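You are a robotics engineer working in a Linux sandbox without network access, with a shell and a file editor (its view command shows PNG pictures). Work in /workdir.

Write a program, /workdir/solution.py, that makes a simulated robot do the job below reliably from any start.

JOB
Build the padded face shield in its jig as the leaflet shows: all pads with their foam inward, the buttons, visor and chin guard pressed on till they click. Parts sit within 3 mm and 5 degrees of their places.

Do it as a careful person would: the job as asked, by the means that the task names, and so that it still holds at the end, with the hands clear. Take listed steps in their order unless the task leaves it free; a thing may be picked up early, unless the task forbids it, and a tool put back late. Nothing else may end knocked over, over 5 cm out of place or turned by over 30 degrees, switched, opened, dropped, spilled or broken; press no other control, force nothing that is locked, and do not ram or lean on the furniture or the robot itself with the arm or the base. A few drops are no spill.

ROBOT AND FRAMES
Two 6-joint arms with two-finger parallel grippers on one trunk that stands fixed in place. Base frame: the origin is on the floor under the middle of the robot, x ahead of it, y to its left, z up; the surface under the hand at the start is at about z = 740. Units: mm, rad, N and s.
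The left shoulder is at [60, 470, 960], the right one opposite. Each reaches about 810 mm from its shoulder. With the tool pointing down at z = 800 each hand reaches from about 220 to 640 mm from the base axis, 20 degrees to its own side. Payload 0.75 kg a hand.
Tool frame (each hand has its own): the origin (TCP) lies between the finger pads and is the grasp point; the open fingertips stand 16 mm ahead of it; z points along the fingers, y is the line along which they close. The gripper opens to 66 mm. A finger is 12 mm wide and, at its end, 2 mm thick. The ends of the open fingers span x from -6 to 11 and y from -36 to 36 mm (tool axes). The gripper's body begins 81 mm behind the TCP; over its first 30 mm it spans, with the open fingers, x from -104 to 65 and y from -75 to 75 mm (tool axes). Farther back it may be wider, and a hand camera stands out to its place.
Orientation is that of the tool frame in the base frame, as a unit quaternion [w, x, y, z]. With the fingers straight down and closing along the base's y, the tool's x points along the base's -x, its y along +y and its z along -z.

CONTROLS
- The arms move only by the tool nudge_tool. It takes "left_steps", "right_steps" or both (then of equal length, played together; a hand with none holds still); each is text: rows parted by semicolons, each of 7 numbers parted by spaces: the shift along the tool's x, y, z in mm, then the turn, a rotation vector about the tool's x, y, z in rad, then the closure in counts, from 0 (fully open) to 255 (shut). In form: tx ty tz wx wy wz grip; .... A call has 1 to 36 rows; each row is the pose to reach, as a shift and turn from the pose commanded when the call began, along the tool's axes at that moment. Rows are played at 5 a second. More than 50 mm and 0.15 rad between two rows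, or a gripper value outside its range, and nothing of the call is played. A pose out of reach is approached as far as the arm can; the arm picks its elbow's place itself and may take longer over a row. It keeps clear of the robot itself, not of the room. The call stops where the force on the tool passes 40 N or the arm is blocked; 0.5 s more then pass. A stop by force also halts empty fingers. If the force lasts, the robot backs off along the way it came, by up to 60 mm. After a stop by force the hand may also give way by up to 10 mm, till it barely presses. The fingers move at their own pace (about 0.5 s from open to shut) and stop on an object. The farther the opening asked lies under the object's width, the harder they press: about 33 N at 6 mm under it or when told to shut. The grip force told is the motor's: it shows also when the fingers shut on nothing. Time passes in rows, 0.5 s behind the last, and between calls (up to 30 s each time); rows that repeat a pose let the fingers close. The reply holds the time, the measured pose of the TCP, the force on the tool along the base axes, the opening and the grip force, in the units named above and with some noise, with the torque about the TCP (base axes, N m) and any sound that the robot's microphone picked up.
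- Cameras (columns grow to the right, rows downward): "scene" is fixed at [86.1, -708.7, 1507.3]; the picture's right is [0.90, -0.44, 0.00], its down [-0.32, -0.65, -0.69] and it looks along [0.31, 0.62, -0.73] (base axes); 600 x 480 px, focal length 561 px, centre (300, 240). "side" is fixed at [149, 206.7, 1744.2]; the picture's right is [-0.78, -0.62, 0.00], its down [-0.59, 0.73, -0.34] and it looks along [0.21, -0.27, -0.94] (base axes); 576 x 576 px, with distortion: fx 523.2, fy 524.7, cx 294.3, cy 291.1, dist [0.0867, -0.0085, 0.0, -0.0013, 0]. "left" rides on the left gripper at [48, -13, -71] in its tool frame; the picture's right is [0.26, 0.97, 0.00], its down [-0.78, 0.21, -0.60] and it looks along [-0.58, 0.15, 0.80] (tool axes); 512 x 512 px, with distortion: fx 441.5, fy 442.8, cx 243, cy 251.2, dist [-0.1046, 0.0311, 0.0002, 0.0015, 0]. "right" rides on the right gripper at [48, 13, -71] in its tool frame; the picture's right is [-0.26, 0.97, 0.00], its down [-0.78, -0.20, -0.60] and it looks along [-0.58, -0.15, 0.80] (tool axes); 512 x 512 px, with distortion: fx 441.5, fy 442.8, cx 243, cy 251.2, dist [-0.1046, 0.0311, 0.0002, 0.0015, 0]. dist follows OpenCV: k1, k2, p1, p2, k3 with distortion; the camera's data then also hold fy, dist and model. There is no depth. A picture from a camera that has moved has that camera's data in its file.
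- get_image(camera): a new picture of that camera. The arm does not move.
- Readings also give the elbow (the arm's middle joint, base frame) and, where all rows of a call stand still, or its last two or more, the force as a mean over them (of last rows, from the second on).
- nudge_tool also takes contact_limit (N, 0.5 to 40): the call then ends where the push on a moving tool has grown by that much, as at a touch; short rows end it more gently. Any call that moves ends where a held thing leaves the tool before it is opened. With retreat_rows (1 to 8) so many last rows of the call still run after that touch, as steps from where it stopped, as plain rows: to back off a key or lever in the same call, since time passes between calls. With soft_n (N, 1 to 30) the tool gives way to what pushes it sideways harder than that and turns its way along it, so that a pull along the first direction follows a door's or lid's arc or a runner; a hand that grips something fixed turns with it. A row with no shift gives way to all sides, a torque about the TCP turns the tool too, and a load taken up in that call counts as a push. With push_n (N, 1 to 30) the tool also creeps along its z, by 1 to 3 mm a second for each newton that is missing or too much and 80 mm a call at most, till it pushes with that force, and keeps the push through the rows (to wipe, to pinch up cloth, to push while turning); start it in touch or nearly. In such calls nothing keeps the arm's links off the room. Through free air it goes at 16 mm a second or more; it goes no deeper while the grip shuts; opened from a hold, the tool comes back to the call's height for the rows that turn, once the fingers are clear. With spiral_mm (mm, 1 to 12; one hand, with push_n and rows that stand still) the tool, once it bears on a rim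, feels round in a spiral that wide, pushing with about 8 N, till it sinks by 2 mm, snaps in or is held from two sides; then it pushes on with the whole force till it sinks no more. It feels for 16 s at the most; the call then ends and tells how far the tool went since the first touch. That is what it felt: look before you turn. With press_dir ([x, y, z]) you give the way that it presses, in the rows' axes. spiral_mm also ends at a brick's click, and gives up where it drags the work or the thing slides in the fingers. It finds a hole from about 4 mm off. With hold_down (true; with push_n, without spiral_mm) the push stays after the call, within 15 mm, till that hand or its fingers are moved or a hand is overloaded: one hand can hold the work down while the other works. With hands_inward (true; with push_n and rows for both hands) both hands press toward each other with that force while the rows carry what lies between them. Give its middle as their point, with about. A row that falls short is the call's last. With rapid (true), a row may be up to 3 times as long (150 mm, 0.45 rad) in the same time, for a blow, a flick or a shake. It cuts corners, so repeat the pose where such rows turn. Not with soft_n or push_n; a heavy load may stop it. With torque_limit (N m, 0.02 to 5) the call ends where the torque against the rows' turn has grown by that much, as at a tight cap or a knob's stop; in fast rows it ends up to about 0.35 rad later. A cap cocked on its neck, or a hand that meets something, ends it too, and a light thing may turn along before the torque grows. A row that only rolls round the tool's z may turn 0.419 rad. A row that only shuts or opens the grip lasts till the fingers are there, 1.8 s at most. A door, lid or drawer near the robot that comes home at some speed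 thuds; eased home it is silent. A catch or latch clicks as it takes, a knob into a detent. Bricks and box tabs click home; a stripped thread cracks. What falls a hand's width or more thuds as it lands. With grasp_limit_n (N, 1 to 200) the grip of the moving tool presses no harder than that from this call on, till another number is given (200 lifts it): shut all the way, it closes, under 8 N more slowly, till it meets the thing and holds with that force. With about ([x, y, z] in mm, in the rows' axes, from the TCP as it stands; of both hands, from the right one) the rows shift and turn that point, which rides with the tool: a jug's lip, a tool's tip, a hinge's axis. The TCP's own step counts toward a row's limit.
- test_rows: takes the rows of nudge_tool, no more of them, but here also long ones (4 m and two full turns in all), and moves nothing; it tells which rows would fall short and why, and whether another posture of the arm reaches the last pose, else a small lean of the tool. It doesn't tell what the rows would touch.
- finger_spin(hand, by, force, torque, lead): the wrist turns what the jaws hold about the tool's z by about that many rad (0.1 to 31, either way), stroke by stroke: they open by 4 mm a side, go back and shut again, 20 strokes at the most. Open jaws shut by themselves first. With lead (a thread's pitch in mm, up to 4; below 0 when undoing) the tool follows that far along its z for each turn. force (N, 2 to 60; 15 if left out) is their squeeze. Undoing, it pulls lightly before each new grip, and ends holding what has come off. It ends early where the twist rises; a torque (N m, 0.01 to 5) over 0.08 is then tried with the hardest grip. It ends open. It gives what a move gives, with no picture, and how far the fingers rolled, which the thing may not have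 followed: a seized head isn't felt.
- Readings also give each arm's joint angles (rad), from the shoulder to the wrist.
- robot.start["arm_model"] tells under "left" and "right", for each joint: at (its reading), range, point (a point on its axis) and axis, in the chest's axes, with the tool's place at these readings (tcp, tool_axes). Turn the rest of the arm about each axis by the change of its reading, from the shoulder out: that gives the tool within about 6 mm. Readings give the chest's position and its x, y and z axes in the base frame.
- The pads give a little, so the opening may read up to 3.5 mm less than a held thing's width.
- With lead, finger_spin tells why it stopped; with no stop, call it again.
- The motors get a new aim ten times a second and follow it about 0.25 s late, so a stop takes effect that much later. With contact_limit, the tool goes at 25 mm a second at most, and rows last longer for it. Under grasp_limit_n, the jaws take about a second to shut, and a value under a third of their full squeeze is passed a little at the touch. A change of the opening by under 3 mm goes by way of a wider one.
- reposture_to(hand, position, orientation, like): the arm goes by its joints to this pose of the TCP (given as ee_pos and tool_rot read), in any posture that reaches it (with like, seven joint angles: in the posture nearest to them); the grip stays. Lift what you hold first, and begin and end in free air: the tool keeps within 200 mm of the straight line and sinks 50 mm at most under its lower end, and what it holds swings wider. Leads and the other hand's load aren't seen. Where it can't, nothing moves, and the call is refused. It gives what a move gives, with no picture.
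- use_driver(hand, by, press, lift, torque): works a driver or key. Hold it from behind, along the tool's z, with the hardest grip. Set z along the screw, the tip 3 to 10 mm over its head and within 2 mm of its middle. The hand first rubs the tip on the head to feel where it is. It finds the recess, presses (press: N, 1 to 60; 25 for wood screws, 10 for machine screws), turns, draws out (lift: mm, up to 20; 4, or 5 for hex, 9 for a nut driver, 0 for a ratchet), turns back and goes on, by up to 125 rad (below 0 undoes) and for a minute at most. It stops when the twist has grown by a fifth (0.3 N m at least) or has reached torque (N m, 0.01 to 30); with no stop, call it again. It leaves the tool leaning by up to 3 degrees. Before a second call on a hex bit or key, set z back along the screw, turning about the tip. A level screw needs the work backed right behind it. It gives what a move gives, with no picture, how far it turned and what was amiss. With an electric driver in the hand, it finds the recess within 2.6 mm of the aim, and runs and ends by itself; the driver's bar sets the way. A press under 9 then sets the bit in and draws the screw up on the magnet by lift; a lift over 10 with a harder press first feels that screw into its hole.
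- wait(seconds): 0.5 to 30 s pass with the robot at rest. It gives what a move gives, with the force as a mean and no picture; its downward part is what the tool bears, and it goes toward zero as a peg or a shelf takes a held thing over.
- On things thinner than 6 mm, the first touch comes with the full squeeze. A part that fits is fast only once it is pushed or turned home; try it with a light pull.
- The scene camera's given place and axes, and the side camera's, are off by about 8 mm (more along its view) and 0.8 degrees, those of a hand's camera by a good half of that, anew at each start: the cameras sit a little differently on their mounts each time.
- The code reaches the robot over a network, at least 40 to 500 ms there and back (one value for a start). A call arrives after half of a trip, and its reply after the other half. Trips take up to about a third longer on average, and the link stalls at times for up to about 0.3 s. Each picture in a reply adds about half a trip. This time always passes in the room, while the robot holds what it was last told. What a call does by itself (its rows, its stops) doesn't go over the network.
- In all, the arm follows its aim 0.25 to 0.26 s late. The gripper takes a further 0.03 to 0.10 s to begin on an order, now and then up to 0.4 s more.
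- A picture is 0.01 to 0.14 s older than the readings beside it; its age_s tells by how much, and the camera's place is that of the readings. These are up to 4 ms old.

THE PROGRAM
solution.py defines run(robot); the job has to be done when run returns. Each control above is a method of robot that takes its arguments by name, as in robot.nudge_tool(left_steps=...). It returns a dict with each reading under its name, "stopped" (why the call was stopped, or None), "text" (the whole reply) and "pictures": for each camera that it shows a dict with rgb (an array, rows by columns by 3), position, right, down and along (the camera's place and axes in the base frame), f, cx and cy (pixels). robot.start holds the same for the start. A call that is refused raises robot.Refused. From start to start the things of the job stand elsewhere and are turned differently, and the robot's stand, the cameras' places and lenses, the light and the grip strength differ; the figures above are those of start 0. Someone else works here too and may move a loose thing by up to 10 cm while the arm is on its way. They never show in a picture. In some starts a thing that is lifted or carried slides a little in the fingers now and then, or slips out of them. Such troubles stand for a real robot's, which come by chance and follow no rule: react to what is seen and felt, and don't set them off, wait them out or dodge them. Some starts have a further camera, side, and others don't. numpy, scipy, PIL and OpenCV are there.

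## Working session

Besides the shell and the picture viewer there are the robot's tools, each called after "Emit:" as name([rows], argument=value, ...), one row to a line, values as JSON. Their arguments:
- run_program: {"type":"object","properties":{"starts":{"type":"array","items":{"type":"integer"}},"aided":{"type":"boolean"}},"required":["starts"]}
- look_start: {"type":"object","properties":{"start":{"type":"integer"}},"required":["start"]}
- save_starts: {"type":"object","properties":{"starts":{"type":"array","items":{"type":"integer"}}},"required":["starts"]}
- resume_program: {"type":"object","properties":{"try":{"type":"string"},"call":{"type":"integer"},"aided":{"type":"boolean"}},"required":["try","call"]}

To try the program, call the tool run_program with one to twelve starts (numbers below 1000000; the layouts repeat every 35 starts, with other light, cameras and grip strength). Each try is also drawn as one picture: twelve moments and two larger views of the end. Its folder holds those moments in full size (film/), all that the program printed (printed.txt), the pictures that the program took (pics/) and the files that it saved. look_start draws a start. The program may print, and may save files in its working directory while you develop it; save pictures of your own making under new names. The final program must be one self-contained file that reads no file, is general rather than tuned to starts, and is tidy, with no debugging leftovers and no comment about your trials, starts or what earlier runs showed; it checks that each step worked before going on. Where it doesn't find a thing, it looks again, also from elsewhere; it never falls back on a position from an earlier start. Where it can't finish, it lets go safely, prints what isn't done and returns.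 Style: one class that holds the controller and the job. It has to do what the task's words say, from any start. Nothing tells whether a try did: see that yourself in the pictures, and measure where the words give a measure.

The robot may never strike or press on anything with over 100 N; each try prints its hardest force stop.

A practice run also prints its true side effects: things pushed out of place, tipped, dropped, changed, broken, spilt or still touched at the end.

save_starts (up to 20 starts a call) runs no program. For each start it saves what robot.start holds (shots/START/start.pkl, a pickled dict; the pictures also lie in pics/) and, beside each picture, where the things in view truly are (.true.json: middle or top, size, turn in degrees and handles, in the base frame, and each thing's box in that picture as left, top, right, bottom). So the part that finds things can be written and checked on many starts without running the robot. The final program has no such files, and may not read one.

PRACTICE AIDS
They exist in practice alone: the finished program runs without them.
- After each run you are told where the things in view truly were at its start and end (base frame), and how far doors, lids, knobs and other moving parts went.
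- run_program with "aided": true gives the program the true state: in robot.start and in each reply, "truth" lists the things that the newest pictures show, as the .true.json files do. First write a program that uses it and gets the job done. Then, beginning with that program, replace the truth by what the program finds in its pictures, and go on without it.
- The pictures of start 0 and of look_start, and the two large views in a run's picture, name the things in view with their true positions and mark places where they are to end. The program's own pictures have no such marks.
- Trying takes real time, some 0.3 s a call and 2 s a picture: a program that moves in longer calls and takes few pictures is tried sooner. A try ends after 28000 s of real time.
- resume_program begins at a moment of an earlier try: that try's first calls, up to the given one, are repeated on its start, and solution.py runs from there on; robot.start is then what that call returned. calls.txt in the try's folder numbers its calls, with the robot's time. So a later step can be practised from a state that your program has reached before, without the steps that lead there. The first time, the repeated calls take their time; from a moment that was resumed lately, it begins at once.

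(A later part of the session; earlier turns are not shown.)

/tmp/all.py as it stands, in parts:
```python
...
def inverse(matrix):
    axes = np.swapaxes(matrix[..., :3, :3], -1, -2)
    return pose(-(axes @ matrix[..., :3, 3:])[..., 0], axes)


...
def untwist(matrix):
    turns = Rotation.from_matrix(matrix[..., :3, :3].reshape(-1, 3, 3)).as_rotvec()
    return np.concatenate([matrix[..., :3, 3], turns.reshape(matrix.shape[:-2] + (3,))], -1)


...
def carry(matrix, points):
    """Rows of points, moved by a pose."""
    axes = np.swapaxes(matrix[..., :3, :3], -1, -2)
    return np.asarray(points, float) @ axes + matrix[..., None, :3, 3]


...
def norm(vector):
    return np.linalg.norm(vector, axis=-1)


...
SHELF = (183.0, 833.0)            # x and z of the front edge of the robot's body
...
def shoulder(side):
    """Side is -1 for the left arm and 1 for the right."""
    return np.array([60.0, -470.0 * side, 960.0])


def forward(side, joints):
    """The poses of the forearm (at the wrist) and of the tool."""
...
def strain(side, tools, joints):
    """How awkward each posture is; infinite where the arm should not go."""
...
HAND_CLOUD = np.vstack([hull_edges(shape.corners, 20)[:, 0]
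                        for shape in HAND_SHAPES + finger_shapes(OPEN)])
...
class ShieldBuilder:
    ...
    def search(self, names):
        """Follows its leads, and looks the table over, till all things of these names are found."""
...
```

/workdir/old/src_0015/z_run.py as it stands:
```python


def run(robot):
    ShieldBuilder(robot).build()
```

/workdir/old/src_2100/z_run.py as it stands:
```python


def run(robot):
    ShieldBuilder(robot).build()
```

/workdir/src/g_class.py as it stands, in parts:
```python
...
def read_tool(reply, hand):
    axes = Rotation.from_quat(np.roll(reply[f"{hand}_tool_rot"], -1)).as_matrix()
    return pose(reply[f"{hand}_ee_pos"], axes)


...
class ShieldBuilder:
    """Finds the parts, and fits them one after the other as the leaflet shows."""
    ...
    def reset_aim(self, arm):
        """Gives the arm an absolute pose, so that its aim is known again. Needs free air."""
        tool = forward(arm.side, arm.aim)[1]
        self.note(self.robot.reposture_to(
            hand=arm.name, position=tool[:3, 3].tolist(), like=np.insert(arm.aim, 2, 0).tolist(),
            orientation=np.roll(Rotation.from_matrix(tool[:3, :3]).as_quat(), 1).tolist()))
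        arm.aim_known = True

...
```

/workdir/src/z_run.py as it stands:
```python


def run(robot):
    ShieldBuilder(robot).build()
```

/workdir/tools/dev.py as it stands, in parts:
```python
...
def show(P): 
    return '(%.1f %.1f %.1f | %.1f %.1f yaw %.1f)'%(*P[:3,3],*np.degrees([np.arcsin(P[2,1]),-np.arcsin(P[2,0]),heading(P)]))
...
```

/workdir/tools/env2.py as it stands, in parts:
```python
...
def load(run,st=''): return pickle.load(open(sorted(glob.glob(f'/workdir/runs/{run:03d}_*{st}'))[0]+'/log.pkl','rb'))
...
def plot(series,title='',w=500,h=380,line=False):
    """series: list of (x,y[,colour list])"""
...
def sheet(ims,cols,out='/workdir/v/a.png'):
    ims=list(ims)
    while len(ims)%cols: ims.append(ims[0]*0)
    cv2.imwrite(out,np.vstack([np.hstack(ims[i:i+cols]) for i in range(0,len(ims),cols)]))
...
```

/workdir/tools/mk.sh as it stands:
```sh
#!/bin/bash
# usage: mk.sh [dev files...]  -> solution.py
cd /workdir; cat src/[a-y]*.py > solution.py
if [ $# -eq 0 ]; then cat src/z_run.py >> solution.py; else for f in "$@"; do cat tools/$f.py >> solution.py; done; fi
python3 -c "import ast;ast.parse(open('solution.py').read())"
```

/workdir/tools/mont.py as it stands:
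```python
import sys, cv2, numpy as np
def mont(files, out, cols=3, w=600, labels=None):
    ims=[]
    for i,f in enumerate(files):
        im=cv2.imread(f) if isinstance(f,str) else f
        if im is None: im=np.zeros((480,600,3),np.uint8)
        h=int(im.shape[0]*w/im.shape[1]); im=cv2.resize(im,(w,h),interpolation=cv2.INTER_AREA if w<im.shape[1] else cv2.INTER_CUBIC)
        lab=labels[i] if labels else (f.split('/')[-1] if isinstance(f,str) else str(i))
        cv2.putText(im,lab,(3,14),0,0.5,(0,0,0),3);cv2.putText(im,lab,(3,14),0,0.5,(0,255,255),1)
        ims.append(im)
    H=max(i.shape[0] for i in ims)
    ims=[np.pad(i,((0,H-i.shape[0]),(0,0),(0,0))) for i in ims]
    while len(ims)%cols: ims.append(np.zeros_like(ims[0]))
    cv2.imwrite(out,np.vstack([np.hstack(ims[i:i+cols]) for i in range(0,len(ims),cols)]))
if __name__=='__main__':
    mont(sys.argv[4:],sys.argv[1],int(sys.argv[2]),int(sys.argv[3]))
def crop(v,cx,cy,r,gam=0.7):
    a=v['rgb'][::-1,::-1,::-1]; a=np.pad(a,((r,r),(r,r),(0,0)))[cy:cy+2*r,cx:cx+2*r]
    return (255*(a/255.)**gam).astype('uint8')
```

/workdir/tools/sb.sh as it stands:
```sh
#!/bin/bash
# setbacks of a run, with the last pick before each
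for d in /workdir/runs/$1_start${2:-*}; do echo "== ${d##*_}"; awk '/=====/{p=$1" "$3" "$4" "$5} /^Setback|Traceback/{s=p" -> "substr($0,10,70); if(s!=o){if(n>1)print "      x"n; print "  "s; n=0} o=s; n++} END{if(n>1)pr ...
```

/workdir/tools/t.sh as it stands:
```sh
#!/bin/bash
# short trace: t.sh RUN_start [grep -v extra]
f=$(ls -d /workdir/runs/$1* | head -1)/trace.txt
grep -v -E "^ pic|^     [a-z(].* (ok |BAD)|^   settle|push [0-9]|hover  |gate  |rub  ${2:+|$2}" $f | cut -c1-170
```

Emit:
run_program(starts=[33,11,20,4,5,7,10,15,17,23])

```text
start 33: the program ran to its end; ended at 1060 s after 689 calls; force stops 0; side effects: none; picture: runs/031_start33/film.png
truly, at the start (base frame, mm): shield frame middle [279.0, 355.0, 753.0], turned -175.0 degrees; back strap middle [503.0, 382.0, 747.0], turned -109.0 degrees; wide pad middle [277.0, -361.0, 749.0], turned -105.0 degrees; wide pad middle [304.0, -199.0, 749.0], turned -64.0 degrees; wide pad middle [205.0, -347.0, 749.0], turned 144.0 degrees; wide pad middle [219.0, -176.0, 749.0], turned -150.0 degrees; temple pad middle [517.0, 60.0, 749.0], turned 3.0 degrees; temple pad middle [386.0, -145.0, 749.0], turned 53.0 degrees; strap button middle [418.0, 320.0, 746.0], turned -22.0 degrees; strap button middle [326.0, -139.0, 746.0], turned -112.0 degrees; shield visor middle [533.0, -102.0, 820.0], turned -161.0 degrees; chin guard middle [410.0, -345.0, 747.0], turned 128.0 degrees; leaflet middle [693.0, 202.0, 873.0], turned -94.0 degrees
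truly, at the end (base frame, mm): shield frame middle [376.0, 129.0, 761.0], turned -91.0 degrees; back strap middle [277.0, 130.0, 763.0], turned -91.0 degrees; wide pad middle [412.0, 81.0, 759.0], turned -136.0 degrees; wide pad middle [432.0, 128.0, 759.0], turned -91.0 degrees; wide pad middle [413.0, 176.0, 759.0], turned -46.0 degrees; wide pad middle [260.0, 130.0, 763.0], turned 89.0 degrees; temple pad middle [367.0, 196.0, 759.0], turned -1.0 degrees; temple pad middle [365.0, 62.0, 759.0], turned 179.0 degrees; strap button middle [294.0, 202.0, 775.0], turned -35.0 degrees; strap button middle [292.0, 58.0, 775.0], turned 153.0 degrees; shield visor middle [430.0, 128.0, 831.0], turned -91.0 degrees; chin guard middle [450.0, 127.0, 911.0], turned -91.0 degrees; clip packet middle [310.0, -430.0, 751.0], turned -95.0 degrees; elastic roll middle [310.0, -530.0, 750.0], turned -90.0 degrees; ear saver bundle middle [220.0, -480.0, 750.0], turned -86.0 degrees; pad packet middle [410.0, -490.0, 751.0], turned -95.0 degrees
calls 689 pics 166 cpu 204 setbacks 2 stuck 2 The face shield is built.

start 11: the program ran to its end; ended at 897 s after 636 calls; force stops 0; side effects: none; picture: runs/031_start11/film.png
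truly, at the start (base frame, mm): shield frame middle [323.0, 331.0, 753.0], turned -52.0 degrees; back strap middle [586.0, 392.0, 747.0], turned -3.0 degrees; wide pad middle [529.0, -119.0, 749.0], turned -144.0 degrees; wide pad middle [539.0, -199.0, 749.0], turned 86.0 degrees; wide pad middle [259.0, -83.0, 749.0], turned 140.0 degrees; wide pad middle [439.0, -351.0, 749.0], turned -131.0 degrees; temple pad middle [307.0, -428.0, 749.0], turned 62.0 degrees; temple pad middle [384.0, -418.0, 749.0], turned -25.0 degrees; strap button middle [284.0, 94.0, 746.0], turned 48.0 degrees; strap button middle [552.0, 214.0, 746.0], turned 150.0 degrees; shield visor middle [654.0, -298.0, 820.0], turned 99.0 degrees; chin guard middle [407.0, -234.0, 747.0], turned 57.0 degrees
truly, at the end (base frame, mm): shield frame middle [475.0, 30.0, 761.0], turned -90.0 degrees; back strap middle [376.0, 30.0, 763.0], turned -90.0 degrees; wide pad middle [512.0, -18.0, 759.0], turned -135.0 degrees; wide pad middle [359.0, 31.0, 763.0], turned 90.0 degrees; wide pad middle [532.0, 29.0, 759.0], turned -90.0 degrees; wide pad middle [512.0, 77.0, 759.0], turned -45.0 degrees; temple pad middle [465.0, 97.0, 759.0], turned 0.0 degrees; temple pad middle [464.0, -37.0, 759.0], turned 180.0 degrees; strap button middle [393.0, 102.0, 775.0], turned 52.0 degrees; strap button middle [392.0, -42.0, 775.0], turned 139.0 degrees; shield visor middle [530.0, 30.0, 831.0], turned -90.0 degrees; chin guard middle [549.0, 30.0, 911.0], turned -90.0 degrees; clip packet middle [410.0, -530.0, 751.0], turned -95.0 degrees; ear saver bundle middle [320.0, -580.0, 750.0], turned -86.0 degrees; elastic roll middle [410.0, -630.0, 750.0], turned -90.0 degrees; pad packet middle [510.0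, -590.0, 751.0], turned -95.0 degrees
calls 636 pics 154 cpu 165 setbacks 3 stuck 4 The face shield is built.

start 20: the program ran to its end; ended at 1509 s after 880 calls; force stops 0; side effects: none; picture: runs/031_start20/film.png
truly, at the start (base frame, mm): shield frame middle [443.0, 322.0, 753.0], turned 105.0 degrees; back strap middle [695.0, 266.0, 747.0], turned 114.0 degrees; wide pad middle [501.0, -138.0, 749.0], turned 77.0 degrees; wide pad middle [466.0, -196.0, 749.0], turned 75.0 degrees; wide pad middle [418.0, -308.0, 749.0], turned -156.0 degrees; wide pad middle [678.0, -254.0, 749.0], turned 17.0 degrees; temple pad middle [601.0, -275.0, 749.0], turned -60.0 degrees; temple pad middle [407.0, -379.0, 749.0], turned 85.0 degrees; strap button middle [373.0, -158.0, 746.0], turned -160.0 degrees; strap button middle [579.0, -222.0, 746.0], turned -81.0 degrees; shield visor middle [683.0, -148.0, 820.0], turned -179.0 degrees; chin guard middle [525.0, -340.0, 747.0], turned 79.0 degrees
truly, at the end (base frame, mm): shield frame middle [575.0, 31.0, 761.0], turned -90.0 degrees; back strap middle [476.0, 30.0, 763.0], turned -90.0 degrees; wide pad middle [611.0, 78.0, 759.0], turned -45.0 degrees; wide pad middle [631.0, 31.0, 759.0], turned -90.0 degrees; wide pad middle [611.0, -17.0, 759.0], turned -135.0 degrees; wide pad middle [459.0, 30.0, 763.0], turned 90.0 degrees; temple pad middle [564.0, 98.0, 759.0], turned 0.0 degrees; temple pad middle [564.0, -37.0, 759.0], turned -180.0 degrees; strap button middle [492.0, 102.0, 775.0], turned 140.0 degrees; strap button middle [492.0, -42.0, 775.0], turned -144.0 degrees; shield visor middle [629.0, 31.0, 831.0], turned -90.0 degrees; chin guard middle [649.0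, 31.0, 911.0], turned -90.0 degrees; ear saver bundle middle [420.0, -580.0, 750.0], turned -86.0 degrees; clip packet middle [510.0, -530.0, 751.0], turned -95.0 degrees; elastic roll middle [510.0, -630.0, 750.0], turned -90.0 degrees
calls 880 pics 204 cpu 255 setbacks 1 stuck 3 The face shield is built.

start 4: the program ran to its end; ended at 1148 s after 786 calls; force stops 0; side effects: none; picture: runs/031_start4/film.png
truly, at the start (base frame, mm): shield frame middle [392.0, 356.0, 753.0], turned 42.0 degrees; back strap middle [638.0, 304.0, 747.0], turned 118.0 degrees; wide pad middle [371.0, 91.0, 749.0], turned -75.0 degrees; wide pad middle [321.0, -289.0, 749.0], turned -123.0 degrees; wide pad middle [509.0, -130.0, 749.0], turned 43.0 degrees; wide pad middle [559.0, -229.0, 749.0], turned 97.0 degrees; temple pad middle [562.0, -304.0, 749.0], turned 81.0 degrees; temple pad middle [368.0, -72.0, 749.0], turned 23.0 degrees; strap button middle [361.0, -120.0, 746.0], turned 37.0 degrees; strap button middle [318.0, -118.0, 746.0], turned -156.0 degrees; shield visor middle [652.0, -116.0, 820.0], turned 103.0 degrees; chin guard middle [413.0, -389.0, 747.0], turned -171.0 degrees; clip packet middle [460.0, -480.0, 751.0], turned -95.0 degrees; ear saver bundle middle [370.0, -530.0, 750.0], turned -86.0 degrees
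truly, at the end (base frame, mm): shield frame middle [526.0, 79.0, 761.0], turned -91.0 degrees; back strap middle [427.0, 81.0, 763.0], turned -91.0 degrees; wide pad middle [583.0, 78.0, 759.0], turned -91.0 degrees; wide pad middle [410.0, 82.0, 763.0], turned 89.0 degrees; wide pad middle [565.0, 125.0, 759.0], turned -46.0 degrees; wide pad middle [562.0, 30.0, 759.0], turned -136.0 degrees; temple pad middle [514.0, 12.0, 759.0], turned 179.0 degrees; temple pad middle [518.0, 146.0, 759.0], turned -1.0 degrees; strap button middle [442.0, 9.0, 775.0], turned -42.0 degrees; strap button middle [445.0, 152.0, 775.0], turned 130.0 degrees; shield visor middle [581.0, 78.0, 831.0], turned -92.0 degrees; chin guard middle [600.0, 77.0, 911.0], turned -92.0 degrees; ear saver bundle middle [370.0, -530.0, 750.0], turned -86.0 degrees; clip packet middle [460.0, -480.0, 751.0], turned -95.0 degrees; elastic roll middle [460.0, -580.0, 750.0], turned -90.0 degrees; pad packet middle [560.0, -540.0, 751.0], turned -95.0 degrees
calls 786 pics 173 cpu 205 setbacks 1 stuck 4 The face shield is built.

start 5: the program ran to its end; ended at 1058 s after 654 calls; force stops 0; side effects: none; picture: runs/031_start5/film.png
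truly, at the start (base frame, mm): shield frame middle [476.0, 227.0, 753.0], turned 89.0 degrees; back strap middle [685.0, 202.0, 747.0], turned -121.0 degrees; wide pad middle [326.0, -94.0, 749.0], turned 118.0 degrees; wide pad middle [450.0, -529.0, 749.0], turned 132.0 degrees; wide pad middle [480.0, -309.0, 749.0], turned 132.0 degrees; wide pad middle [386.0, -477.0, 749.0], turned -39.0 degrees; temple pad middle [411.0, -278.0, 749.0], turned 119.0 degrees; temple pad middle [691.0, -173.0, 749.0], turned 124.0 degrees; strap button middle [530.0, -263.0, 746.0], turned 37.0 degrees; strap button middle [484.0, 97.0, 746.0], turned 60.0 degrees; shield visor middle [629.0, -328.0, 820.0], turned -96.0 degrees; chin guard middle [437.0, -398.0, 747.0], turned 15.0 degrees
truly, at the end (base frame, mm): shield frame middle [525.0, -70.0, 761.0], turned -90.0 degrees; back strap middle [427.0, -71.0, 763.0], turned -90.0 degrees; wide pad middle [561.0, -22.0, 759.0], turned -45.0 degrees; wide pad middle [581.0, -71.0, 759.0], turned -90.0 degrees; wide pad middle [562.0, -117.0, 759.0], turned -135.0 degrees; wide pad middle [410.0, -71.0, 763.0], turned 90.0 degrees; temple pad middle [514.0, -3.0, 759.0], turned 0.0 degrees; temple pad middle [515.0, -137.0, 759.0], turned -180.0 degrees; strap button middle [443.0, -142.0, 775.0], turned -153.0 degrees; strap button middle [442.0, 2.0, 775.0], turned 70.0 degrees; shield visor middle [579.0, -70.0, 831.0], turned -90.0 degrees; chin guard middle [599.0, -70.0, 911.0], turned -90.0 degrees; ear saver bundle middle [370.0, -680.0, 750.0], turned -86.0 degrees; clip packet middle [460.0, -630.0, 751.0], turned -95.0 degrees; elastic roll middle [460.0, -730.0, 750.0], turned -90.0 degrees
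calls 654 pics 154 cpu 157 setbacks 0 stuck 0 The face shield is built.

start 7: the program ran to its end; ended at 1010 s after 583 calls; force stops 0; side effects: none; picture: runs/031_start7/film.png
truly, at the start (base frame, mm): shield frame middle [360.0, 310.0, 753.0], turned -114.0 degrees; back strap middle [581.0, 298.0, 747.0], turned -127.0 degrees; wide pad middle [295.0, 38.0, 749.0], turned 179.0 degrees; wide pad middle [272.0, -179.0, 749.0], turned -26.0 degrees; wide pad middle [458.0, -159.0, 749.0], turned -18.0 degrees; wide pad middle [511.0, -178.0, 749.0], turned 98.0 degrees; temple pad middle [373.0, -472.0, 749.0], turned -155.0 degrees; temple pad middle [370.0, -266.0, 749.0], turned 100.0 degrees; strap button middle [519.0, 136.0, 746.0], turned -59.0 degrees; strap button middle [308.0, -110.0, 746.0], turned -128.0 degrees; shield visor middle [492.0, -321.0, 820.0], turned -27.0 degrees; chin guard middle [620.0, -172.0, 747.0], turned -34.0 degrees; clip packet middle [410.0, -580.0, 751.0], turned -95.0 degrees; pad packet middle [510.0, -640.0, 751.0], turned -95.0 degrees; ear saver bundle middle [320.0, -630.0, 750.0], turned -86.0 degrees; elastic roll middle [410.0, -680.0, 750.0], turned -90.0 degrees
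truly, at the end (base frame, mm): shield frame middle [475.0, -21.0, 761.0], turned -90.0 degrees; back strap middle [376.0, -21.0, 763.0], turned -90.0 degrees; wide pad middle [511.0, 27.0, 759.0], turned -45.0 degrees; wide pad middle [512.0, -68.0, 759.0], turned -135.0 degrees; wide pad middle [531.0, -21.0, 759.0], turned -90.0 degrees; wide pad middle [359.0, -20.0, 763.0], turned 90.0 degrees; temple pad middle [465.0, 46.0, 759.0], turned 0.0 degrees; temple pad middle [464.0, -88.0, 759.0], turned 180.0 degrees; strap button middle [392.0, 51.0, 775.0], turned -56.0 degrees; strap button middle [392.0, -93.0, 775.0], turned -99.0 degrees; shield visor middle [529.0, -21.0, 831.0], turned -90.0 degrees; chin guard middle [549.0, -21.0, 911.0], turned -90.0 degrees; clip packet middle [410.0, -580.0, 751.0], turned -95.0 degrees; ear saver bundle middle [320.0, -630.0, 750.0], turned -86.0 degrees; elastic roll middle [410.0, -680.0, 750.0], turned -90.0 degrees; pad packet middle [510.0, -640.0, 751.0], turned -95.0 degrees
calls 583 pics 139 cpu 156 setbacks 0 stuck 1 The face shield is built.

start 10: the program ran to its end; ended at 1499 s after 866 calls; force stops 0; side effects: none; picture: runs/031_start10/film.png
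truly, at the start (base frame, mm): shield frame middle [438.0, 259.0, 753.0], turned -90.0 degrees; back strap middle [629.0, 147.0, 747.0], turned 75.0 degrees; wide pad middle [304.0, -123.0, 749.0], turned -81.0 degrees; wide pad middle [338.0, -577.0, 749.0], turned 83.0 degrees; wide pad middle [330.0, -479.0, 749.0], turned -58.0 degrees; wide pad middle [557.0, -456.0, 749.0], turned 120.0 degrees; temple pad middle [609.0, -443.0, 749.0], turned 107.0 degrees; temple pad middle [695.0, -295.0, 749.0], turned 86.0 degrees; strap button middle [537.0, 118.0, 746.0], turned -58.0 degrees; strap button middle [436.0, 131.0, 746.0], turned 0.0 degrees; shield visor middle [580.0, -314.0, 820.0], turned -100.0 degrees; chin guard middle [408.0, -252.0, 747.0], turned -45.0 degrees; clip packet middle [460.0, -630.0, 751.0], turned -95.0 degrees; ear saver bundle middle [370.0, -680.0, 750.0], turned -86.0 degrees
truly, at the end (base frame, mm): shield frame middle [526.0, -70.0, 761.0], turned -91.0 degrees; back strap middle [427.0, -69.0, 763.0], turned -91.0 degrees; wide pad middle [582.0, -71.0, 759.0], turned -91.0 degrees; wide pad middle [562.0, -118.0, 759.0], turned -136.0 degrees; wide pad middle [563.0, -24.0, 759.0], turned -46.0 degrees; wide pad middle [410.0, -69.0, 763.0], turned 89.0 degrees; temple pad middle [517.0, -3.0, 759.0], turned -1.0 degrees; temple pad middle [514.0, -137.0, 759.0], turned 179.0 degrees; strap button middle [444.0, 3.0, 775.0], turned -86.0 degrees; strap button middle [442.0, -141.0, 775.0], turned 74.0 degrees; shield visor middle [580.0, -71.0, 831.0], turned -91.0 degrees; chin guard middle [600.0, -72.0, 911.0], turned -91.0 degrees; ear saver bundle middle [370.0, -680.0, 750.0], turned -86.0 degrees; clip packet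 middle [460.0, -630.0, 751.0], turned -95.0 degrees; elastic roll middle [460.0, -730.0, 750.0], turned -90.0 degrees
calls 866 pics 213 cpu 290 setbacks 0 stuck 1 The face shield is built.

start 15: the program ran to its end; ended at 1232 s after 852 calls; force stops 0; side effects: none; picture: runs/031_start15/film.png
truly, at the start (base frame, mm): shield frame middle [330.0, 434.0, 753.0], turned 108.0 degrees; back strap middle [521.0, 289.0, 747.0], turned 69.0 degrees; wide pad middle [241.0, 187.0, 749.0], turned 46.0 degrees; wide pad middle [436.0, -123.0, 749.0], turned 96.0 degrees; wide pad middle [298.0, -355.0, 749.0], turned 26.0 degrees; wide pad middle [222.0, -40.0, 749.0], turned -150.0 degrees; temple pad middle [233.0, -209.0, 749.0], turned 136.0 degrees; temple pad middle [241.0, 134.0, 749.0], turned 169.0 degrees; strap button middle [278.0, -39.0, 746.0], turned 124.0 degrees; strap button middle [299.0, 237.0, 746.0], turned -91.0 degrees; shield visor middle [585.0, -272.0, 820.0], turned 65.0 degrees; chin guard middle [286.0, -221.0, 747.0], turned -94.0 degrees
truly, at the end (base frame, mm): shield frame middle [426.0, 81.0, 761.0], turned -89.0 degrees; back strap middle [327.0, 80.0, 763.0], turned -89.0 degrees; wide pad middle [461.0, 130.0, 759.0], turned -44.0 degrees; wide pad middle [463.0, 34.0, 759.0], turned -134.0 degrees; wide pad middle [310.0, 80.0, 763.0], turned 91.0 degrees; wide pad middle [482.0, 81.0, 759.0], turned -89.0 degrees; temple pad middle [417.0, 14.0, 759.0], turned -179.0 degrees; temple pad middle [414.0, 148.0, 759.0], turned 1.0 degrees; strap button middle [342.0, 152.0, 775.0], turned 90.0 degrees; strap button middle [344.0, 8.0, 775.0], turned -176.0 degrees; shield visor middle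 [480.0, 82.0, 831.0], turned -89.0 degrees; chin guard middle [500.0, 82.0, 911.0], turned -89.0 degrees; ear saver bundle middle [270.0, -530.0, 750.0], turned -86.0 degrees; clip packet middle [360.0, -480.0, 751.0], turned -95.0 degrees; elastic roll middle [360.0, -580.0, 750.0], turned -90.0 degrees; pad packet middle [460.0, -540.0, 751.0], turned -95.0 degrees
calls 852 pics 197 cpu 230 setbacks 3 stuck 12 The face shield is built.

start 17: the program ran to its end; ended at 651 s after 391 calls; force stops 0; side effects: none; picture: runs/031_start17/film.png
truly, at the start (base frame, mm): shield frame middle [327.0, 263.0, 753.0], turned 19.0 degrees; back strap middle [611.0, 297.0, 747.0], turned -174.0 degrees; wide pad middle [215.0, -247.0, 749.0], turned 4.0 degrees; wide pad middle [585.0, -45.0, 749.0], turned 52.0 degrees; wide pad middle [240.0, -469.0, 749.0], turned 20.0 degrees; wide pad middle [291.0, -203.0, 749.0], turned -90.0 degrees; temple pad middle [222.0, -149.0, 749.0], turned 2.0 degrees; temple pad middle [497.0, -171.0, 749.0], turned 13.0 degrees; strap button middle [429.0, -220.0, 746.0], turned 61.0 degrees; strap button middle [470.0, -251.0, 746.0], turned 162.0 degrees; shield visor middle [670.0, -293.0, 820.0], turned 166.0 degrees; chin guard middle [351.0, -362.0, 747.0], turned -154.0 degrees
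truly, at the end (base frame, mm): shield frame middle [426.0, -19.0, 761.0], turned -90.0 degrees; back strap middle [327.0, -20.0, 763.0], turned -90.0 degrees; wide pad middle [483.0, -20.0, 759.0], turned -90.0 degrees; wide pad middle [585.0, -45.0, 749.0], turned 52.0 degrees; wide pad middle [327.0, -515.0, 749.0], turned -2.0 degrees; wide pad middle [462.0, 29.0, 759.0], turned -45.0 degrees; temple pad middle [222.0, -149.0, 749.0], turned 2.0 degrees; temple pad middle [497.0, -171.0, 749.0], turned 13.0 degrees; strap button middle [343.0, 52.0, 775.0], turned 23.0 degrees; strap button middle [344.0, -92.0, 775.0], turned 140.0 degrees; shield visor middle [670.0, -293.0, 820.0], turned 166.0 degrees; chin guard middle [351.0, -362.0, 747.0], turned -154.0 degrees; clip packet middle [360.0, -580.0, 751.0], turned -95.0 degrees; ear saver bundle middle [270.0, -630.0, 750.0], turned -86.0 degrees; elastic roll middle [360.0, -680.0, 750.0], turned -90.0 degrees; pad packet middle [460.0, -640.0, 751.0], turned -95.0 degrees
calls 391 pics 93 cpu 118 setbacks 14 stuck 0 Not done: fit the wide pad, fit the wide pad, fit the temple pad, fit the temple pad, fit the visor, fit the chin guard.

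start 23: the program ran to its end; ended at 1022 s after 617 calls; force stops 1, the hardest at 40 N; side effects: none; picture: runs/031_start23/film.png
truly, at the start (base frame, mm): shield frame middle [331.0, 260.0, 753.0], turned 63.0 degrees; back strap middle [522.0, 242.0, 747.0], turned -108.0 degrees; wide pad middle [501.0, -176.0, 749.0], turned -31.0 degrees; wide pad middle [258.0, -225.0, 749.0], turned -69.0 degrees; wide pad middle [255.0, -503.0, 749.0], turned -95.0 degrees; wide pad middle [232.0, -321.0, 749.0], turned -128.0 degrees; temple pad middle [534.0, -308.0, 749.0], turned 90.0 degrees; temple pad middle [601.0, -353.0, 749.0], turned 77.0 degrees; strap button middle [219.0, 25.0, 746.0], turned 10.0 degrees; strap button middle [416.0, -274.0, 746.0], turned 15.0 degrees; shield visor middle [592.0, -85.0, 820.0], turned -90.0 degrees; chin guard middle [369.0, -386.0, 747.0], turned -115.0 degrees; clip packet middle [360.0, -580.0, 751.0], turned -95.0 degrees; pad packet middle [460.0, -640.0, 751.0], turned -95.0 degrees; ear saver bundle middle [270.0, -630.0, 750.0], turned -86.0 degrees; elastic roll middle [360.0, -680.0, 750.0], turned -90.0 degrees
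truly, at the end (base frame, mm): shield frame middle [426.0, -20.0, 761.0], turned -91.0 degrees; back strap middle [327.0, -19.0, 763.0], turned -91.0 degrees; wide pad middle [463.0, 27.0, 759.0], turned -46.0 degrees; wide pad middle [482.0, -22.0, 759.0], turned -91.0 degrees; wide pad middle [462.0, -69.0, 759.0], turned -136.0 degrees; wide pad middle [310.0, -18.0, 763.0], turned 89.0 degrees; temple pad middle [415.0, -87.0, 759.0], turned 179.0 degrees; temple pad middle [417.0, 47.0, 759.0], turned -1.0 degrees; strap button middle [342.0, -91.0, 775.0], turned 100.0 degrees; strap button middle [345.0, 53.0, 775.0], turned -67.0 degrees; shield visor middle [480.0, -21.0, 831.0], turned -91.0 degrees; chin guard middle [500.0, -22.0, 911.0], turned -91.0 degrees; clip packet middle [360.0, -580.0, 751.0], turned -95.0 degrees; ear saver bundle middle [270.0, -630.0, 750.0], turned -86.0 degrees; elastic roll middle [360.0, -680.0, 750.0], turned -90.0 degrees; pad packet middle [460.0, -640.0, 751.0], turned -95.0 degrees
calls 617 pics 144 cpu 165 setbacks 2 stuck 2 The face shield is built.
```

```bash
cd /workdir; cp -r src old/src_r031; tools/sb.sh 031; tools/t.sh 031_start17 | awk '/===== wide pad/{f=1} f' | tail -70
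```

```text
== start10
== start11
  #330 wide pad right -> things are not where they were.
  #548 visor right cost -> the visor is not where it was.
  #554 visor right cost -> the visor is not where it was.
== start15
  #31 frame left cost -> the frame is not where it was.
  #31 frame left cost -> things are not where they were.
  #84 strap left cost -> the strap is not home.
== start17
  #199 button right cost -> the right arm was stopped: stopped in row 11 (right hand): the arm was
  #199 button right cost -> the right arm was stopped: out of reach.
      x5
  #355 wide pad right -> the right arm was stopped: out of reach.
  #355 wide pad right -> the right arm was stopped: stopped in row 13 (right hand): the arm was
  #355 wide pad right -> the right arm was stopped: out of reach.
      x6
== start20
  #802 chin guard left -> the chin guard is held amiss.
== start23
  #331 wide pad right -> the right arm was stopped: stopped in row 1 (right hand): the force on
  #525 visor right cost -> the visor is not where it was.
== start33
   -> the left arm was stopped: out of reach.
  #472 temple pad left -> the temple pad is not home.
== start4
  #625 visor right cost -> the visor is not home.
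== start5
== start7
   #260 ===== wide pad right cost 2.6 w 18.0 lean 14 cant 0 skew 0 [ 214. -245.]
   #269 picked [-0.1  0.   0.8] gap 17.4
      lineup   #271 (-220.4 269.5 21.5 | 0.9 -0.2 yaw 94.3) doubt 0.88 sdz 0.8 F [-0.1 -0.4 -7.9] gap 17.4
      pressed  #296 (0.1 -0.2 0.2 | 0.1 -0.0 yaw 0.1) doubt 0.60 sdz 0.6 F [13.  12.4  4.9] gap 17.4
   #304 refind wide pad right False 
   #306 refind wide pad right True (-0.4 3.2 5.7 | 3.2 -2.0 yaw -0.6)
      end5     #310 (1.2 -0.2 0.3 | 1.9 -0.2 yaw 0.3) doubt 0.30 sdz 0.4
   #313 ===== wide pad right cost 6.5 w 36.0 lean 14 cant 0 skew -0 [ 293. -203.]
   #321 picked [-0.5  0.  -0. ] gap 34.9
      lineup   #323 (-45.6 283.6 23.9 | -1.0 -0.4 yaw -45.8) doubt 0.70 sdz 0.7 F [ 0.7  0.6 -7.7] gap 34.9
      pressed  #345 (-0.5 0.5 -0.2 | -0.2 -0.2 yaw 0.2) doubt 0.55 sdz 0.6 F [-6.9 -6.8 -1. ] gap 34.9
      end2     #350 (-0.0 0.0 -0.0 | -0.7 -0.3 yaw -0.2) doubt 0.21 sdz 0.3
   #355 ===== wide pad right cost 3.8 w 18.0 lean 7 cant 0 skew 0 [ 237. -467.]
Setback: the right arm was stopped: out of reach.
   #361 nudge_tool stopped in row 13 (right hand): the arm was blocked (arm near the robot's body); the commanded pose is now the measured one ["stopped in row 13 (right 
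Setback: the right arm was stopped: stopped in row 13 (right hand): the arm was blocked (arm near the robot's body); the commanded pose is now the measured one.
Setback: the right arm was stopped: out of reach.
Setback: the right arm was stopped: out of reach.
Setback: the right arm was stopped: out of reach.
Setback: the right arm was stopped: out of reach.
Setback: the right arm was stopped: out of reach.
Setback: the right arm was stopped: out of reach.
Not done: fit the wide pad, fit the wide pad, fit the temple pad, fit the temple pad, fit the visor, fit the chin guard.
```

```bash
cd /workdir && cat > tools/calls.py <<'E'
exec(open('/workdir/tools/env2.py').read())
run,st,a,b=sys.argv[1],sys.argv[2],int(sys.argv[3]),int(sys.argv[4])
L=load(int(run),'start'+st)['log']
for n in range(a,b+1):
    k,kw,o=L[n-1]; h='left' if 'left_steps' in kw or kw.get('hand')=='left' or kw.get('camera')=='left' else 'right'
    rows=len(kw.get(h+'_steps','').split(';'))
    extra=[l for l in o['text'].split('\n') if not l.startswith(('left_','right_','time_s','chest','stops so far'))]
    if k=='get_image': print(n,k,h); continue
    print(n,k,h,rows,show(read_tool(o,h)),'J',np.delete(o[h+'_joint angles'],2).round(2),'elbow',np.round(o[h+'_elbow']),'F',np.round(o[h+'_contact_force']),'gap',o[h+'_finger_gap'],' '.join(extra)[:230])
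E
python3 tools/calls.py 31 17 353 372; grep -n -B3 -A3 "Setback" runs/031_start17/trace.txt | grep -v "ok \|BAD" | head -40 | cut -c1-200
```

```text
353 nudge_tool right 18 (469.7 -471.7 981.8 | 16.2 -14.3 yaw 169.2) J [-0.15  0.34  1.42  0.3   1.62  0.05] elbow [ 214. -493. 1223.] F [13. -2. -0.] gap 65.9 right joints allow a turn about the tool's z of: [2.967, -2.967]
354 nudge_tool right 14 (210.4 -543.1 943.4 | 23.7 -41.6 yaw 119.3) J [-1.11 -0.12  2.4   0.54  1.6  -0.02] elbow [  70. -490. 1265.] F [ 0. -2.  4.] gap 65.9 right joints allow a turn about the tool's z of: [2.967, -2.967]
355 get_image right
356 nudge_tool right 18 (230.1 -474.8 866.1 | -8.1 6.4 yaw 27.4) J [-0.1  -0.25  2.57  0.07  1.    2.53] elbow [  43. -468. 1265.] F [ 8. -1. -2.] gap 29.9 right joints allow a turn about the tool's z of: [0.524, -5.585]
357 nudge_tool right 4 (238.9 -465.8 807.2 | -2.0 6.2 yaw 17.9) J [ 0.02 -0.04  2.64  0.    0.66  2.84] elbow [ 106. -469. 1262.] F [ 1. -1.  5.] gap 29.9 right hand out of reach, approached as far as the arm can: row 4 (row 4: the arm would meet the robot's body; short by 5.0 mm and 0.0 rad) right joints allow a turn about the tool's z of: [0.175, -5.934]
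358 nudge_tool left 2 (302.4 447.4 1072.4 | -3.6 -0.5 yaw -179.8) J [ 0.04 -0.38  1.91  0.06  1.61  0.04] elbow [   4.  472. 1261.] F [-6. -0. -5.] gap 66.0 left joints allow a turn about the tool's z of: [2.967, -2.967]
359 nudge_tool right 2 (240.5 -466.0 826.6 | -1.8 5.4 yaw 18.2) J [ 0.02 -0.13  2.63  0.    0.74  2.84] elbow [  80. -470. 1265.] F [-1. -0. -8.] gap 29.9 right joints allow a turn about the tool's z of: [0.175, -5.76]
360 reposture_to right 1 (242.0 -465.4 828.3 | -2.0 5.5 yaw 18.3) J [ 0.02 -0.13  2.62  0.01  0.75  2.84] elbow [  80. -470. 1265.] F [-3.  1. -4.] gap 29.9 
361 nudge_tool right 18 (207.6 -434.3 870.9 | -10.4 9.4 yaw 92.9) J [ 0.36 -0.29  2.59 -0.11  1.07  1.96] elbow [  33. -480. 1265.] F [3. 2. 0.] gap 65.9 right joints allow a turn about the tool's z of: [1.047, -4.887] stopped in row 13 (right hand): the arm was blocked (arm near the robot's body); the commanded pose is now the measured one
362 nudge_tool left 2 (302.9 447.2 1092.0 | -3.6 -0.5 yaw -179.9) J [ 0.04 -0.37  1.84  0.06  1.68  0.05] elbow [   6.  472. 1261.] F [-6.  0. -5.] gap 66.0 left joints allow a turn about the tool's z of: [2.967, -2.967]
363 nudge_tool right 2 (210.9 -433.2 891.8 | -9.5 9.2 yaw 92.5) J [ 0.36 -0.35  2.55 -0.1   1.16  1.96] elbow [  16. -487. 1262.] F [ 2.  0. -6.] gap 65.9 right joints allow a turn about the tool's z of: [1.047, -4.887]
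364 reposture_to right 1 (209.5 -433.0 892.6 | -9.9 9.0 yaw 93.0) J [ 0.36 -0.35  2.55 -0.1   1.16  1.95] elbow [  15. -487. 1262.] F [ 1.  1. -6.] gap 65.9 
365 nudge_tool right 18 (198.9 -427.3 895.6 | -14.2 7.9 yaw 117.8) J [ 0.48 -0.37  2.56 -0.14  1.21  1.66] elbow [  14. -494. 1261.] F [ 7.  3. -2.] gap 65.9 right hand out of reach, approached as far as the arm can: row 4 (row 4: the arm would meet the robot's body; short by 3.0 mm and 0.087 rad) right joints allow a turn about the tool's z of: [0.0, -2.269]
366 nudge_tool left 2 (303.2 447.2 1111.3 | -3.6 -0.5 yaw 179.9) J [ 0.04 -0.36  1.77  0.06  1.74  0.05] elbow [   9.  472. 1262.] F [-7.  0. -6.] gap 66.0 left joints allow a turn about the tool's z of: [2.967, -2.967]
367 nudge_tool right 2 (199.7 -427.3 916.4 | -13.9 7.8 yaw 118.4) J [ 0.48 -0.42  2.52 -0.14  1.3   1.63] elbow [  -1. -502. 1258.] F [ 1.  1. -5.] gap 65.9 right joints allow a turn about the tool's z of: [1.396, -4.538]
368 reposture_to right 1 (199.6 -426.7 917.1 | -13.9 7.6 yaw 118.3) J [ 0.48 -0.42  2.51 -0.14  1.3   1.62] elbow [  -1. -502. 1258.] F [ 1.  2. -6.] gap 65.9 
369 nudge_tool left 2 (299.3 446.2 1051.1 | -3.7 -0.2 yaw -179.7) J [ 0.04 -0.39  1.99  0.06  1.54  0.05] elbow [   1.  473. 1260.] F [8. 0. 3.] gap 66.0 left joints allow a turn about the tool's z of: [2.967, -2.967]
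370 nudge_tool right 18 (168.4 -424.1 918.4 | -26.6 -9.8 yaw -163.5) J [ 0.9  -0.43  2.58 -0.29  1.41  0.68] elbow [  16. -526. 1257.] F [ 5.  6. -2.] gap 65.9 right hand out of reach, approached as far as the arm can: row 12 (row 12: the arm would meet the robot's body; short by 1.0 mm and 0.07 rad) right joints allow a turn about the tool's z of: [1.047, 0.0]
371 nudge_tool left 2 (299.0 446.4 1069.4 | -3.7 -0.2 yaw -179.9) J [ 0.04 -0.39  1.93  0.06  1.6   0.05] elbow [   1.  473. 1260.] F [-3. -0. -5.] gap 66.0 left joints allow a turn about the tool's z of: [2.967, -2.967]
372 nudge_tool right 2 (168.7 -424.5 938.8 | -26.5 -9.7 yaw -163.0) J [ 0.9  -0.48  2.54 -0.29  1.5   0.65] elbow [   6. -538. 1253.] F [ 1. -0. -6.] gap 65.9 right joints allow a turn about the tool's z of: [2.269, -3.665]
471-   #233 nudge_tool stopped in row 11 (right hand): the arm was blocked (arm near the robot's body); the commanded pose is now the measured one ["stopped in row 11 (right hand): the arm was blocked
472:Setback: the right arm was stopped: stopped in row 11 (right hand): the arm was blocked (arm near the robot's body); the commanded pose is now the measured one.
473:Setback: the right arm was stopped: out of reach.
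474:Setback: the right arm was stopped: out of reach.
475:Setback: the right arm was stopped: out of reach.
476:Setback: the right arm was stopped: out of reach.
477:Setback: the right arm was stopped: out of reach.
478- pic o070_r #260 (189.9 -228.0 950.7 | 5.7 -35.0 yaw -43.6) gap 66.0
--
658-   #355 ===== wide pad right cost 3.8 w 18.0 lean 7 cant 0 skew 0 [ 237. -467.]
659:Setback: the right arm was stopped: out of reach.
660-   #361 nudge_tool stopped in row 13 (right hand): the arm was blocked (arm near the robot's body); the commanded pose is now the measured one ["stopped in row 13 (right hand): the arm was blocked
661:Setback: the right arm was stopped: stopped in row 13 (right hand): the arm was blocked (arm near the robot's body); the commanded pose is now the measured one.
662:Setback: the right arm was stopped: out of reach.
663:Setback: the right arm was stopped: out of reach.
664:Setback: the right arm was stopped: out of reach.
665:Setback: the right arm was stopped: out of reach.
666:Setback: the right arm was stopped: out of reach.
667:Setback: the right arm was stopped: out of reach.
668-Not done: fit the wide pad, fit the wide pad, fit the temple pad, fit the temple pad, fit the visor, fit the chin guard.
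```

```bash
cd /workdir && cat > tools/x13.py <<'E'
import pickle,re
def run(robot):
    b=ShieldBuilder(robot); rng=np.random.default_rng(1); out=[]
    for arm in b.arms: b.reset_aim(arm)
    while len(out)<700:
        arm=b.arms[len(out)%4>0]
        q=rng.uniform([-1.6,-0.9,2.0,-1.3,0.3,-2.9],[1.6,0.6,2.7,1.3,2.1,2.9]); T=forward(arm.side,q)[1]
        if not np.isfinite(strain(arm.side,T,q)) or T[2,2]>-0.3 or not 745<T[2,3]<1100 or T[0,3]<120: continue
        if (carry(T,HAND_CLOUD)[:,::2]-SHELF).max(1).min()<0: continue
        if norm((carry(T,HAND_CLOUD)-shoulder(arm.side))[:,:2]).min()>130: continue
        mid=q.copy(); mid[1:3]=0.0,1.7; mid[4]=1.4
        path=np.vstack([np.linspace(arm.aim,mid,7)[1:],np.linspace(mid,q,31)[1:]]); T0=forward(arm.side,arm.aim)[1]
        rows=';'.join(' '.join('%.4f'%v for v in r)+' 0' for r in untwist(inverse(T0)@forward(arm.side,path)[1]))
        try: t=robot.test_rows(**{arm.name+'_steps':rows})['text']
        except robot.Refused as e: t='REF '+str(e)
        out.append((arm.side,path,t))
    pickle.dump(out,open('body.pkl','wb')); print(len(out),sum('body' in o[2] for o in out),sum('REF' in o[2] for o in out))
E
tools/mk.sh x13
```

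```text
(no output)
```

Emit:
run_program(starts=[17], aided=true)

```text
start 17: the program ran to its end; ended at 145 s after 702 calls; force stops 0; side effects: none; picture: runs/032_start17/film.png
truly, at the start (base frame, mm): shield frame middle [327.0, 263.0, 753.0], turned 19.0 degrees; back strap middle [611.0, 297.0, 747.0], turned -174.0 degrees; wide pad middle [215.0, -247.0, 749.0], turned 4.0 degrees; wide pad middle [585.0, -45.0, 749.0], turned 52.0 degrees; wide pad middle [240.0, -469.0, 749.0], turned 20.0 degrees; wide pad middle [291.0, -203.0, 749.0], turned -90.0 degrees; temple pad middle [222.0, -149.0, 749.0], turned 2.0 degrees; temple pad middle [497.0, -171.0, 749.0], turned 13.0 degrees; strap button middle [429.0, -220.0, 746.0], turned 61.0 degrees; strap button middle [470.0, -251.0, 746.0], turned 162.0 degrees; shield visor middle [670.0, -293.0, 820.0], turned 166.0 degrees; chin guard middle [351.0, -362.0, 747.0], turned -154.0 degrees
truly, at the end (base frame, mm): shield frame middle [327.0, 263.0, 753.0], turned 19.0 degrees; back strap middle [611.0, 297.0, 747.0], turned -174.0 degrees; wide pad middle [215.0, -247.0, 749.0], turned 4.0 degrees; wide pad middle [585.0, -45.0, 749.0], turned 52.0 degrees; wide pad middle [240.0, -469.0, 749.0], turned 20.0 degrees; wide pad middle [291.0, -203.0, 749.0], turned -90.0 degrees; temple pad middle [222.0, -149.0, 749.0], turned 2.0 degrees; temple pad middle [497.0, -171.0, 749.0], turned 13.0 degrees; strap button middle [429.0, -220.0, 746.0], turned 61.0 degrees; strap button middle [470.0, -251.0, 746.0], turned 162.0 degrees; shield visor middle [670.0, -293.0, 820.0], turned 166.0 degrees; chin guard middle [351.0, -362.0, 747.0], turned -154.0 degrees
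700 40 0
```

```bash
cd /workdir && rm -f v/a.png && cat > /tmp/t2.py <<'E'
exec(open('/workdir/tools/env2.py').read())
import re,collections
D=pickle.load(open('/workdir/runs/032_start17/body.pkl','rb'))
print(collections.Counter(re.sub(r'[\d.]+','#',re.sub(r'row [\d, ]+','row ',t))[:120] for _,_,t in D).most_common(6))
Q=[];Y=[];SD=[]
for side,path,t in D:
    m=re.search(r'short: row ([\d, ]+)',t)
    if not m: Q.append(path[-1]); Y.append(0); SD.append(side)
    elif 'body' in t:
        r=int(m.group(1).split(',')[0]); Q.append(path[r-1]); Y.append(1); SD.append(side)
Q=np.array(Q);Y=np.array(Y)
T=forward(1,Q)[1]; C=carry(T,HAND_CLOUD)-shoulder(1)
pickle.dump((Q,Y),open('/tmp/body.pkl','wb'))
for i in np.flatnonzero(Y):
    r=norm(C[i,:,:2]); k=r.argmin(); sh=(C[i]+shoulder(1))[:,::2]-SHELF
    print(SD[i],Q[i].round(2),'r %.0f at z %.0f'%(r[k],C[i,k,2]+960),HAND_CLOUD[k].round(),'shelf %.0f'%sh.max(1).min(),'tcp r %.0f z %.0f'%(norm((T[i,:3,3]-shoulder(1))[:2]),T[i,2,3]))
r=norm(C[...,:2]); k=r.argmin(1); z=C[np.arange(len(C)),k,2]+960
sheet([plot([(r.min(1)[Y==0],z[Y==0]),(r.min(1)[Y==1],z[Y==1])],'r vs z',700,500)],1)
E
python3 /tmp/t2.py
```

```text
[('every row is in reach', 578), ('right hand would fall short: row (row : joint # at its end (# is at the shoulder); short by # mm and # rad; another post', 61), ("right hand would fall short: row (row : the arm would meet the robot's body; short by # mm and # rad; no clear posture r", 33), ('left hand would fall short: row (row : joint # at its end (# is at the shoulder); short by # mm and # rad; another postu', 13), ("left hand would fall short: row (row : the arm would meet the robot's body; short by # mm and # rad; no clear posture re", 7), ('left hand would fall short: row (row : joint # at its end (# is at the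 shoulder); short by # mm and # rad; no clear post', 4)]
1 [-1.31 -0.55  2.63  0.59  1.83 -2.61] r 25 at z 1051 [-35.  75. -74.] shelf 133 tcp r 112 z 986
1 [ 0.72 -0.17  2.55 -0.36  1.28 -0.76] r 85 at z 964 [ 31.  75. -62.] shelf 41 tcp r 143 z 884
1 [0.17 0.1  2.38 0.11 1.44 1.9 ] r 105 at z 887 [ -3. -34.  16.] shelf 18 tcp r 136 z 874
1 [ 0.67 -0.59  2.66  0.    1.12 -1.46] r 63 at z 964 [ 12.  75. -62.] shelf 48 tcp r 136 z 899
1 [-1.48  0.1   2.46  0.44  1.51  0.48] r 99 at z 920 [ 15. -48. -12.] shelf 14 tcp r 140 z 893
-1 [ 0.96 -0.58  2.65 -0.37  1.49  0.59] r 50 at z 1014 [ 65.  -9. -81.] shelf 66 tcp r 105 z 930
1 [-0.36 -0.33  2.57  0.55  1.92 -2.71] r 40 at z 1041 [-26.  75. -62.] shelf 131 tcp r 106 z 994
1 [ 1.09 -0.38  2.67 -0.06  0.98 -1.05] r 71 at z 950 [ 40.  75. -74.] shelf 14 tcp r 146 z 866
1 [ 0.22 -0.4   2.55 -0.21  1.55  2.86] r 42 at z 1060 [-104.  -35.  -88.] shelf 77 tcp r 95 z 929
1 [-1.08  0.07  2.52  0.48  1.54 -2.26] r 84 at z 931 [ 19.  56. -32.] shelf 38 tcp r 130 z 902
1 [-1.35  0.16  2.38  0.21  1.52 -0.17] r 102 at z 869 [ 10. -34.  16.] shelf 9 tcp r 129 z 880
1 [-0.96 -0.28  2.51  0.14  1.49  1.73] r 72 at z 1009 [-26. -75. -62.] shelf 50 tcp r 108 z 916
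1 [-0.6  -0.7   2.49  0.34  1.86  0.71] r 15 at z 1072 [ 31. -75. -62.] shelf 149 tcp r 82 z 999
1 [-0.06  0.14  2.41  0.38  1.45  0.19] r 111 at z 879 [ 12. -39.   6.] shelf 29 tcp r 149 z 876
1 [ 0.39  0.27  2.29  0.08  1.61 -1.5 ] r 99 at z 900 [10. 34. 16.] shelf 7 tcp r 132 z 879
1 [-0.28 -0.53  2.55 -0.18  1.63  0.05] r 50 at z 1025 [ 60.  19. -62.] shelf 92 tcp r 81 z 947
1 [-0.17 -0.2   2.66  0.41  1.04  1.29] r 77 at z 924 [-26. -75. -62.] shelf 17 tcp r 146 z 855
1 [ 0.27 -0.74  2.7  -0.49  1.53 -0.22] r 20 at z 995 [ 40.  75. -74.] shelf 83 tcp r 112 z 943
1 [-1.2  -0.3   2.49  0.49  2.07  0.69] r 46 at z 1024 [-13. -48. -12.] shelf 115 tcp r 93 z 1020
1 [ 0.03  0.02  2.55 -0.56  1.38  2.85] r 88 at z 937 [-26. -75. -62.] shelf 31 tcp r 149 z 884
-1 [ 1.04 -0.01  2.44 -0.26  1.35  2.38] r 110 at z 887 [ -7. -39.   6.] shelf 18 tcp r 149 z 877
-1 [-0.88  0.16  2.48  0.43  1.48 -1.98] r 91 at z 912 [ 15.  48. -12.] shelf 18 tcp r 130 z 881
1 [-0.41  0.25  2.34  0.22  1.52 -0.36] r 113 at z 853 [ 10. -34.  16.] shelf 11 tcp r 137 z 869
1 [-0.11 -0.32  2.57  0.37  1.38 -1.84] r 70 at z 977 [ 31.  75. -62.] shelf 45 tcp r 131 z 909
1 [-0.55 -0.32  2.51  0.17  1.38 -2.04] r 79 at z 997 [-26.  75. -62.] shelf 49 tcp r 129 z 910
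1 [ 1.19  0.19  2.39 -0.36  1.5   2.42] r 103 at z 881 [  3. -35.  16.] shelf 15 tcp r 142 z 878
1 [-0.87  0.17  2.34  0.18  1.69 -0.14] r 95 at z 900 [ 10. -34.  16.] shelf 28 tcp r 121 z 908
-1 [ 0.05 -0.01  2.48  0.37  1.32  0.57] r 104 at z 951 [ 31. -75. -62.] shelf 22 tcp r 151 z 873
1 [-0.35  0.18  2.4   0.31  1.59 -2.13] r 86 at z 902 [10. 34. 16.] shelf 25 tcp r 124 z 893
1 [-1.58 -0.46  2.56  0.36  1.83 -0.19] r 42 at z 971 [ 15. -48. -12.] shelf 113 tcp r 81 z 973
1 [-0.98 -0.4   2.58  0.33  1.56 -2.25] r 49 at z 1015 [-26.  75. -62.] shelf 72 tcp r 103 z 932
1 [ 1.52 -0.39  2.64 -0.35  1.37  1.35] r 53 at z 999 [ 40. -75. -74.] shelf 39 tcp r 114 z 904
1 [0.25 0.37 2.28 0.12 1.37 2.12] r 130 at z 840 [ -3. -34.  16.] shelf 2 tcp r 155 z 825
1 [-0.28 -0.02  2.53  0.42  1.4   1.06] r 87 at z 950 [-26. -75. -62.] shelf 23 tcp r 132 z 885
1 [ 0.93  0.16  2.63 -0.83  1.27  0.29] r 88 at z 894 [ 40.  75. -74.] shelf 5 tcp r 179 z 864
1 [ 0.26 -0.5   2.67 -0.28  1.13  1.29] r 61 at z 973 [ 40. -75. -74.] shelf 34 tcp r 139 z 892
-1 [ 1.21  0.27  2.44 -0.51  1.46  2.33] r 107 at z 886 [ 15. -48. -12.] shelf 10 tcp r 150 z 868
-1 [ 0.55 -0.47  2.67  0.09  0.97 -1.38] r 74 at z 952 [ 40.  75. -74.] shelf 29 tcp r 154 z 877
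1 [-0.18 -0.06  2.53 -0.45  1.28 -0.9 ] r 99 at z 951 [ 12.  75. -62.] shelf 18 tcp r 153 z 875
-1 [-0.24 -0.73  2.55  0.21  1.73  0.3 ] r 25 at z 1074 [ 65. -35. -88.] shelf 118 tcp r 70 z 969
```

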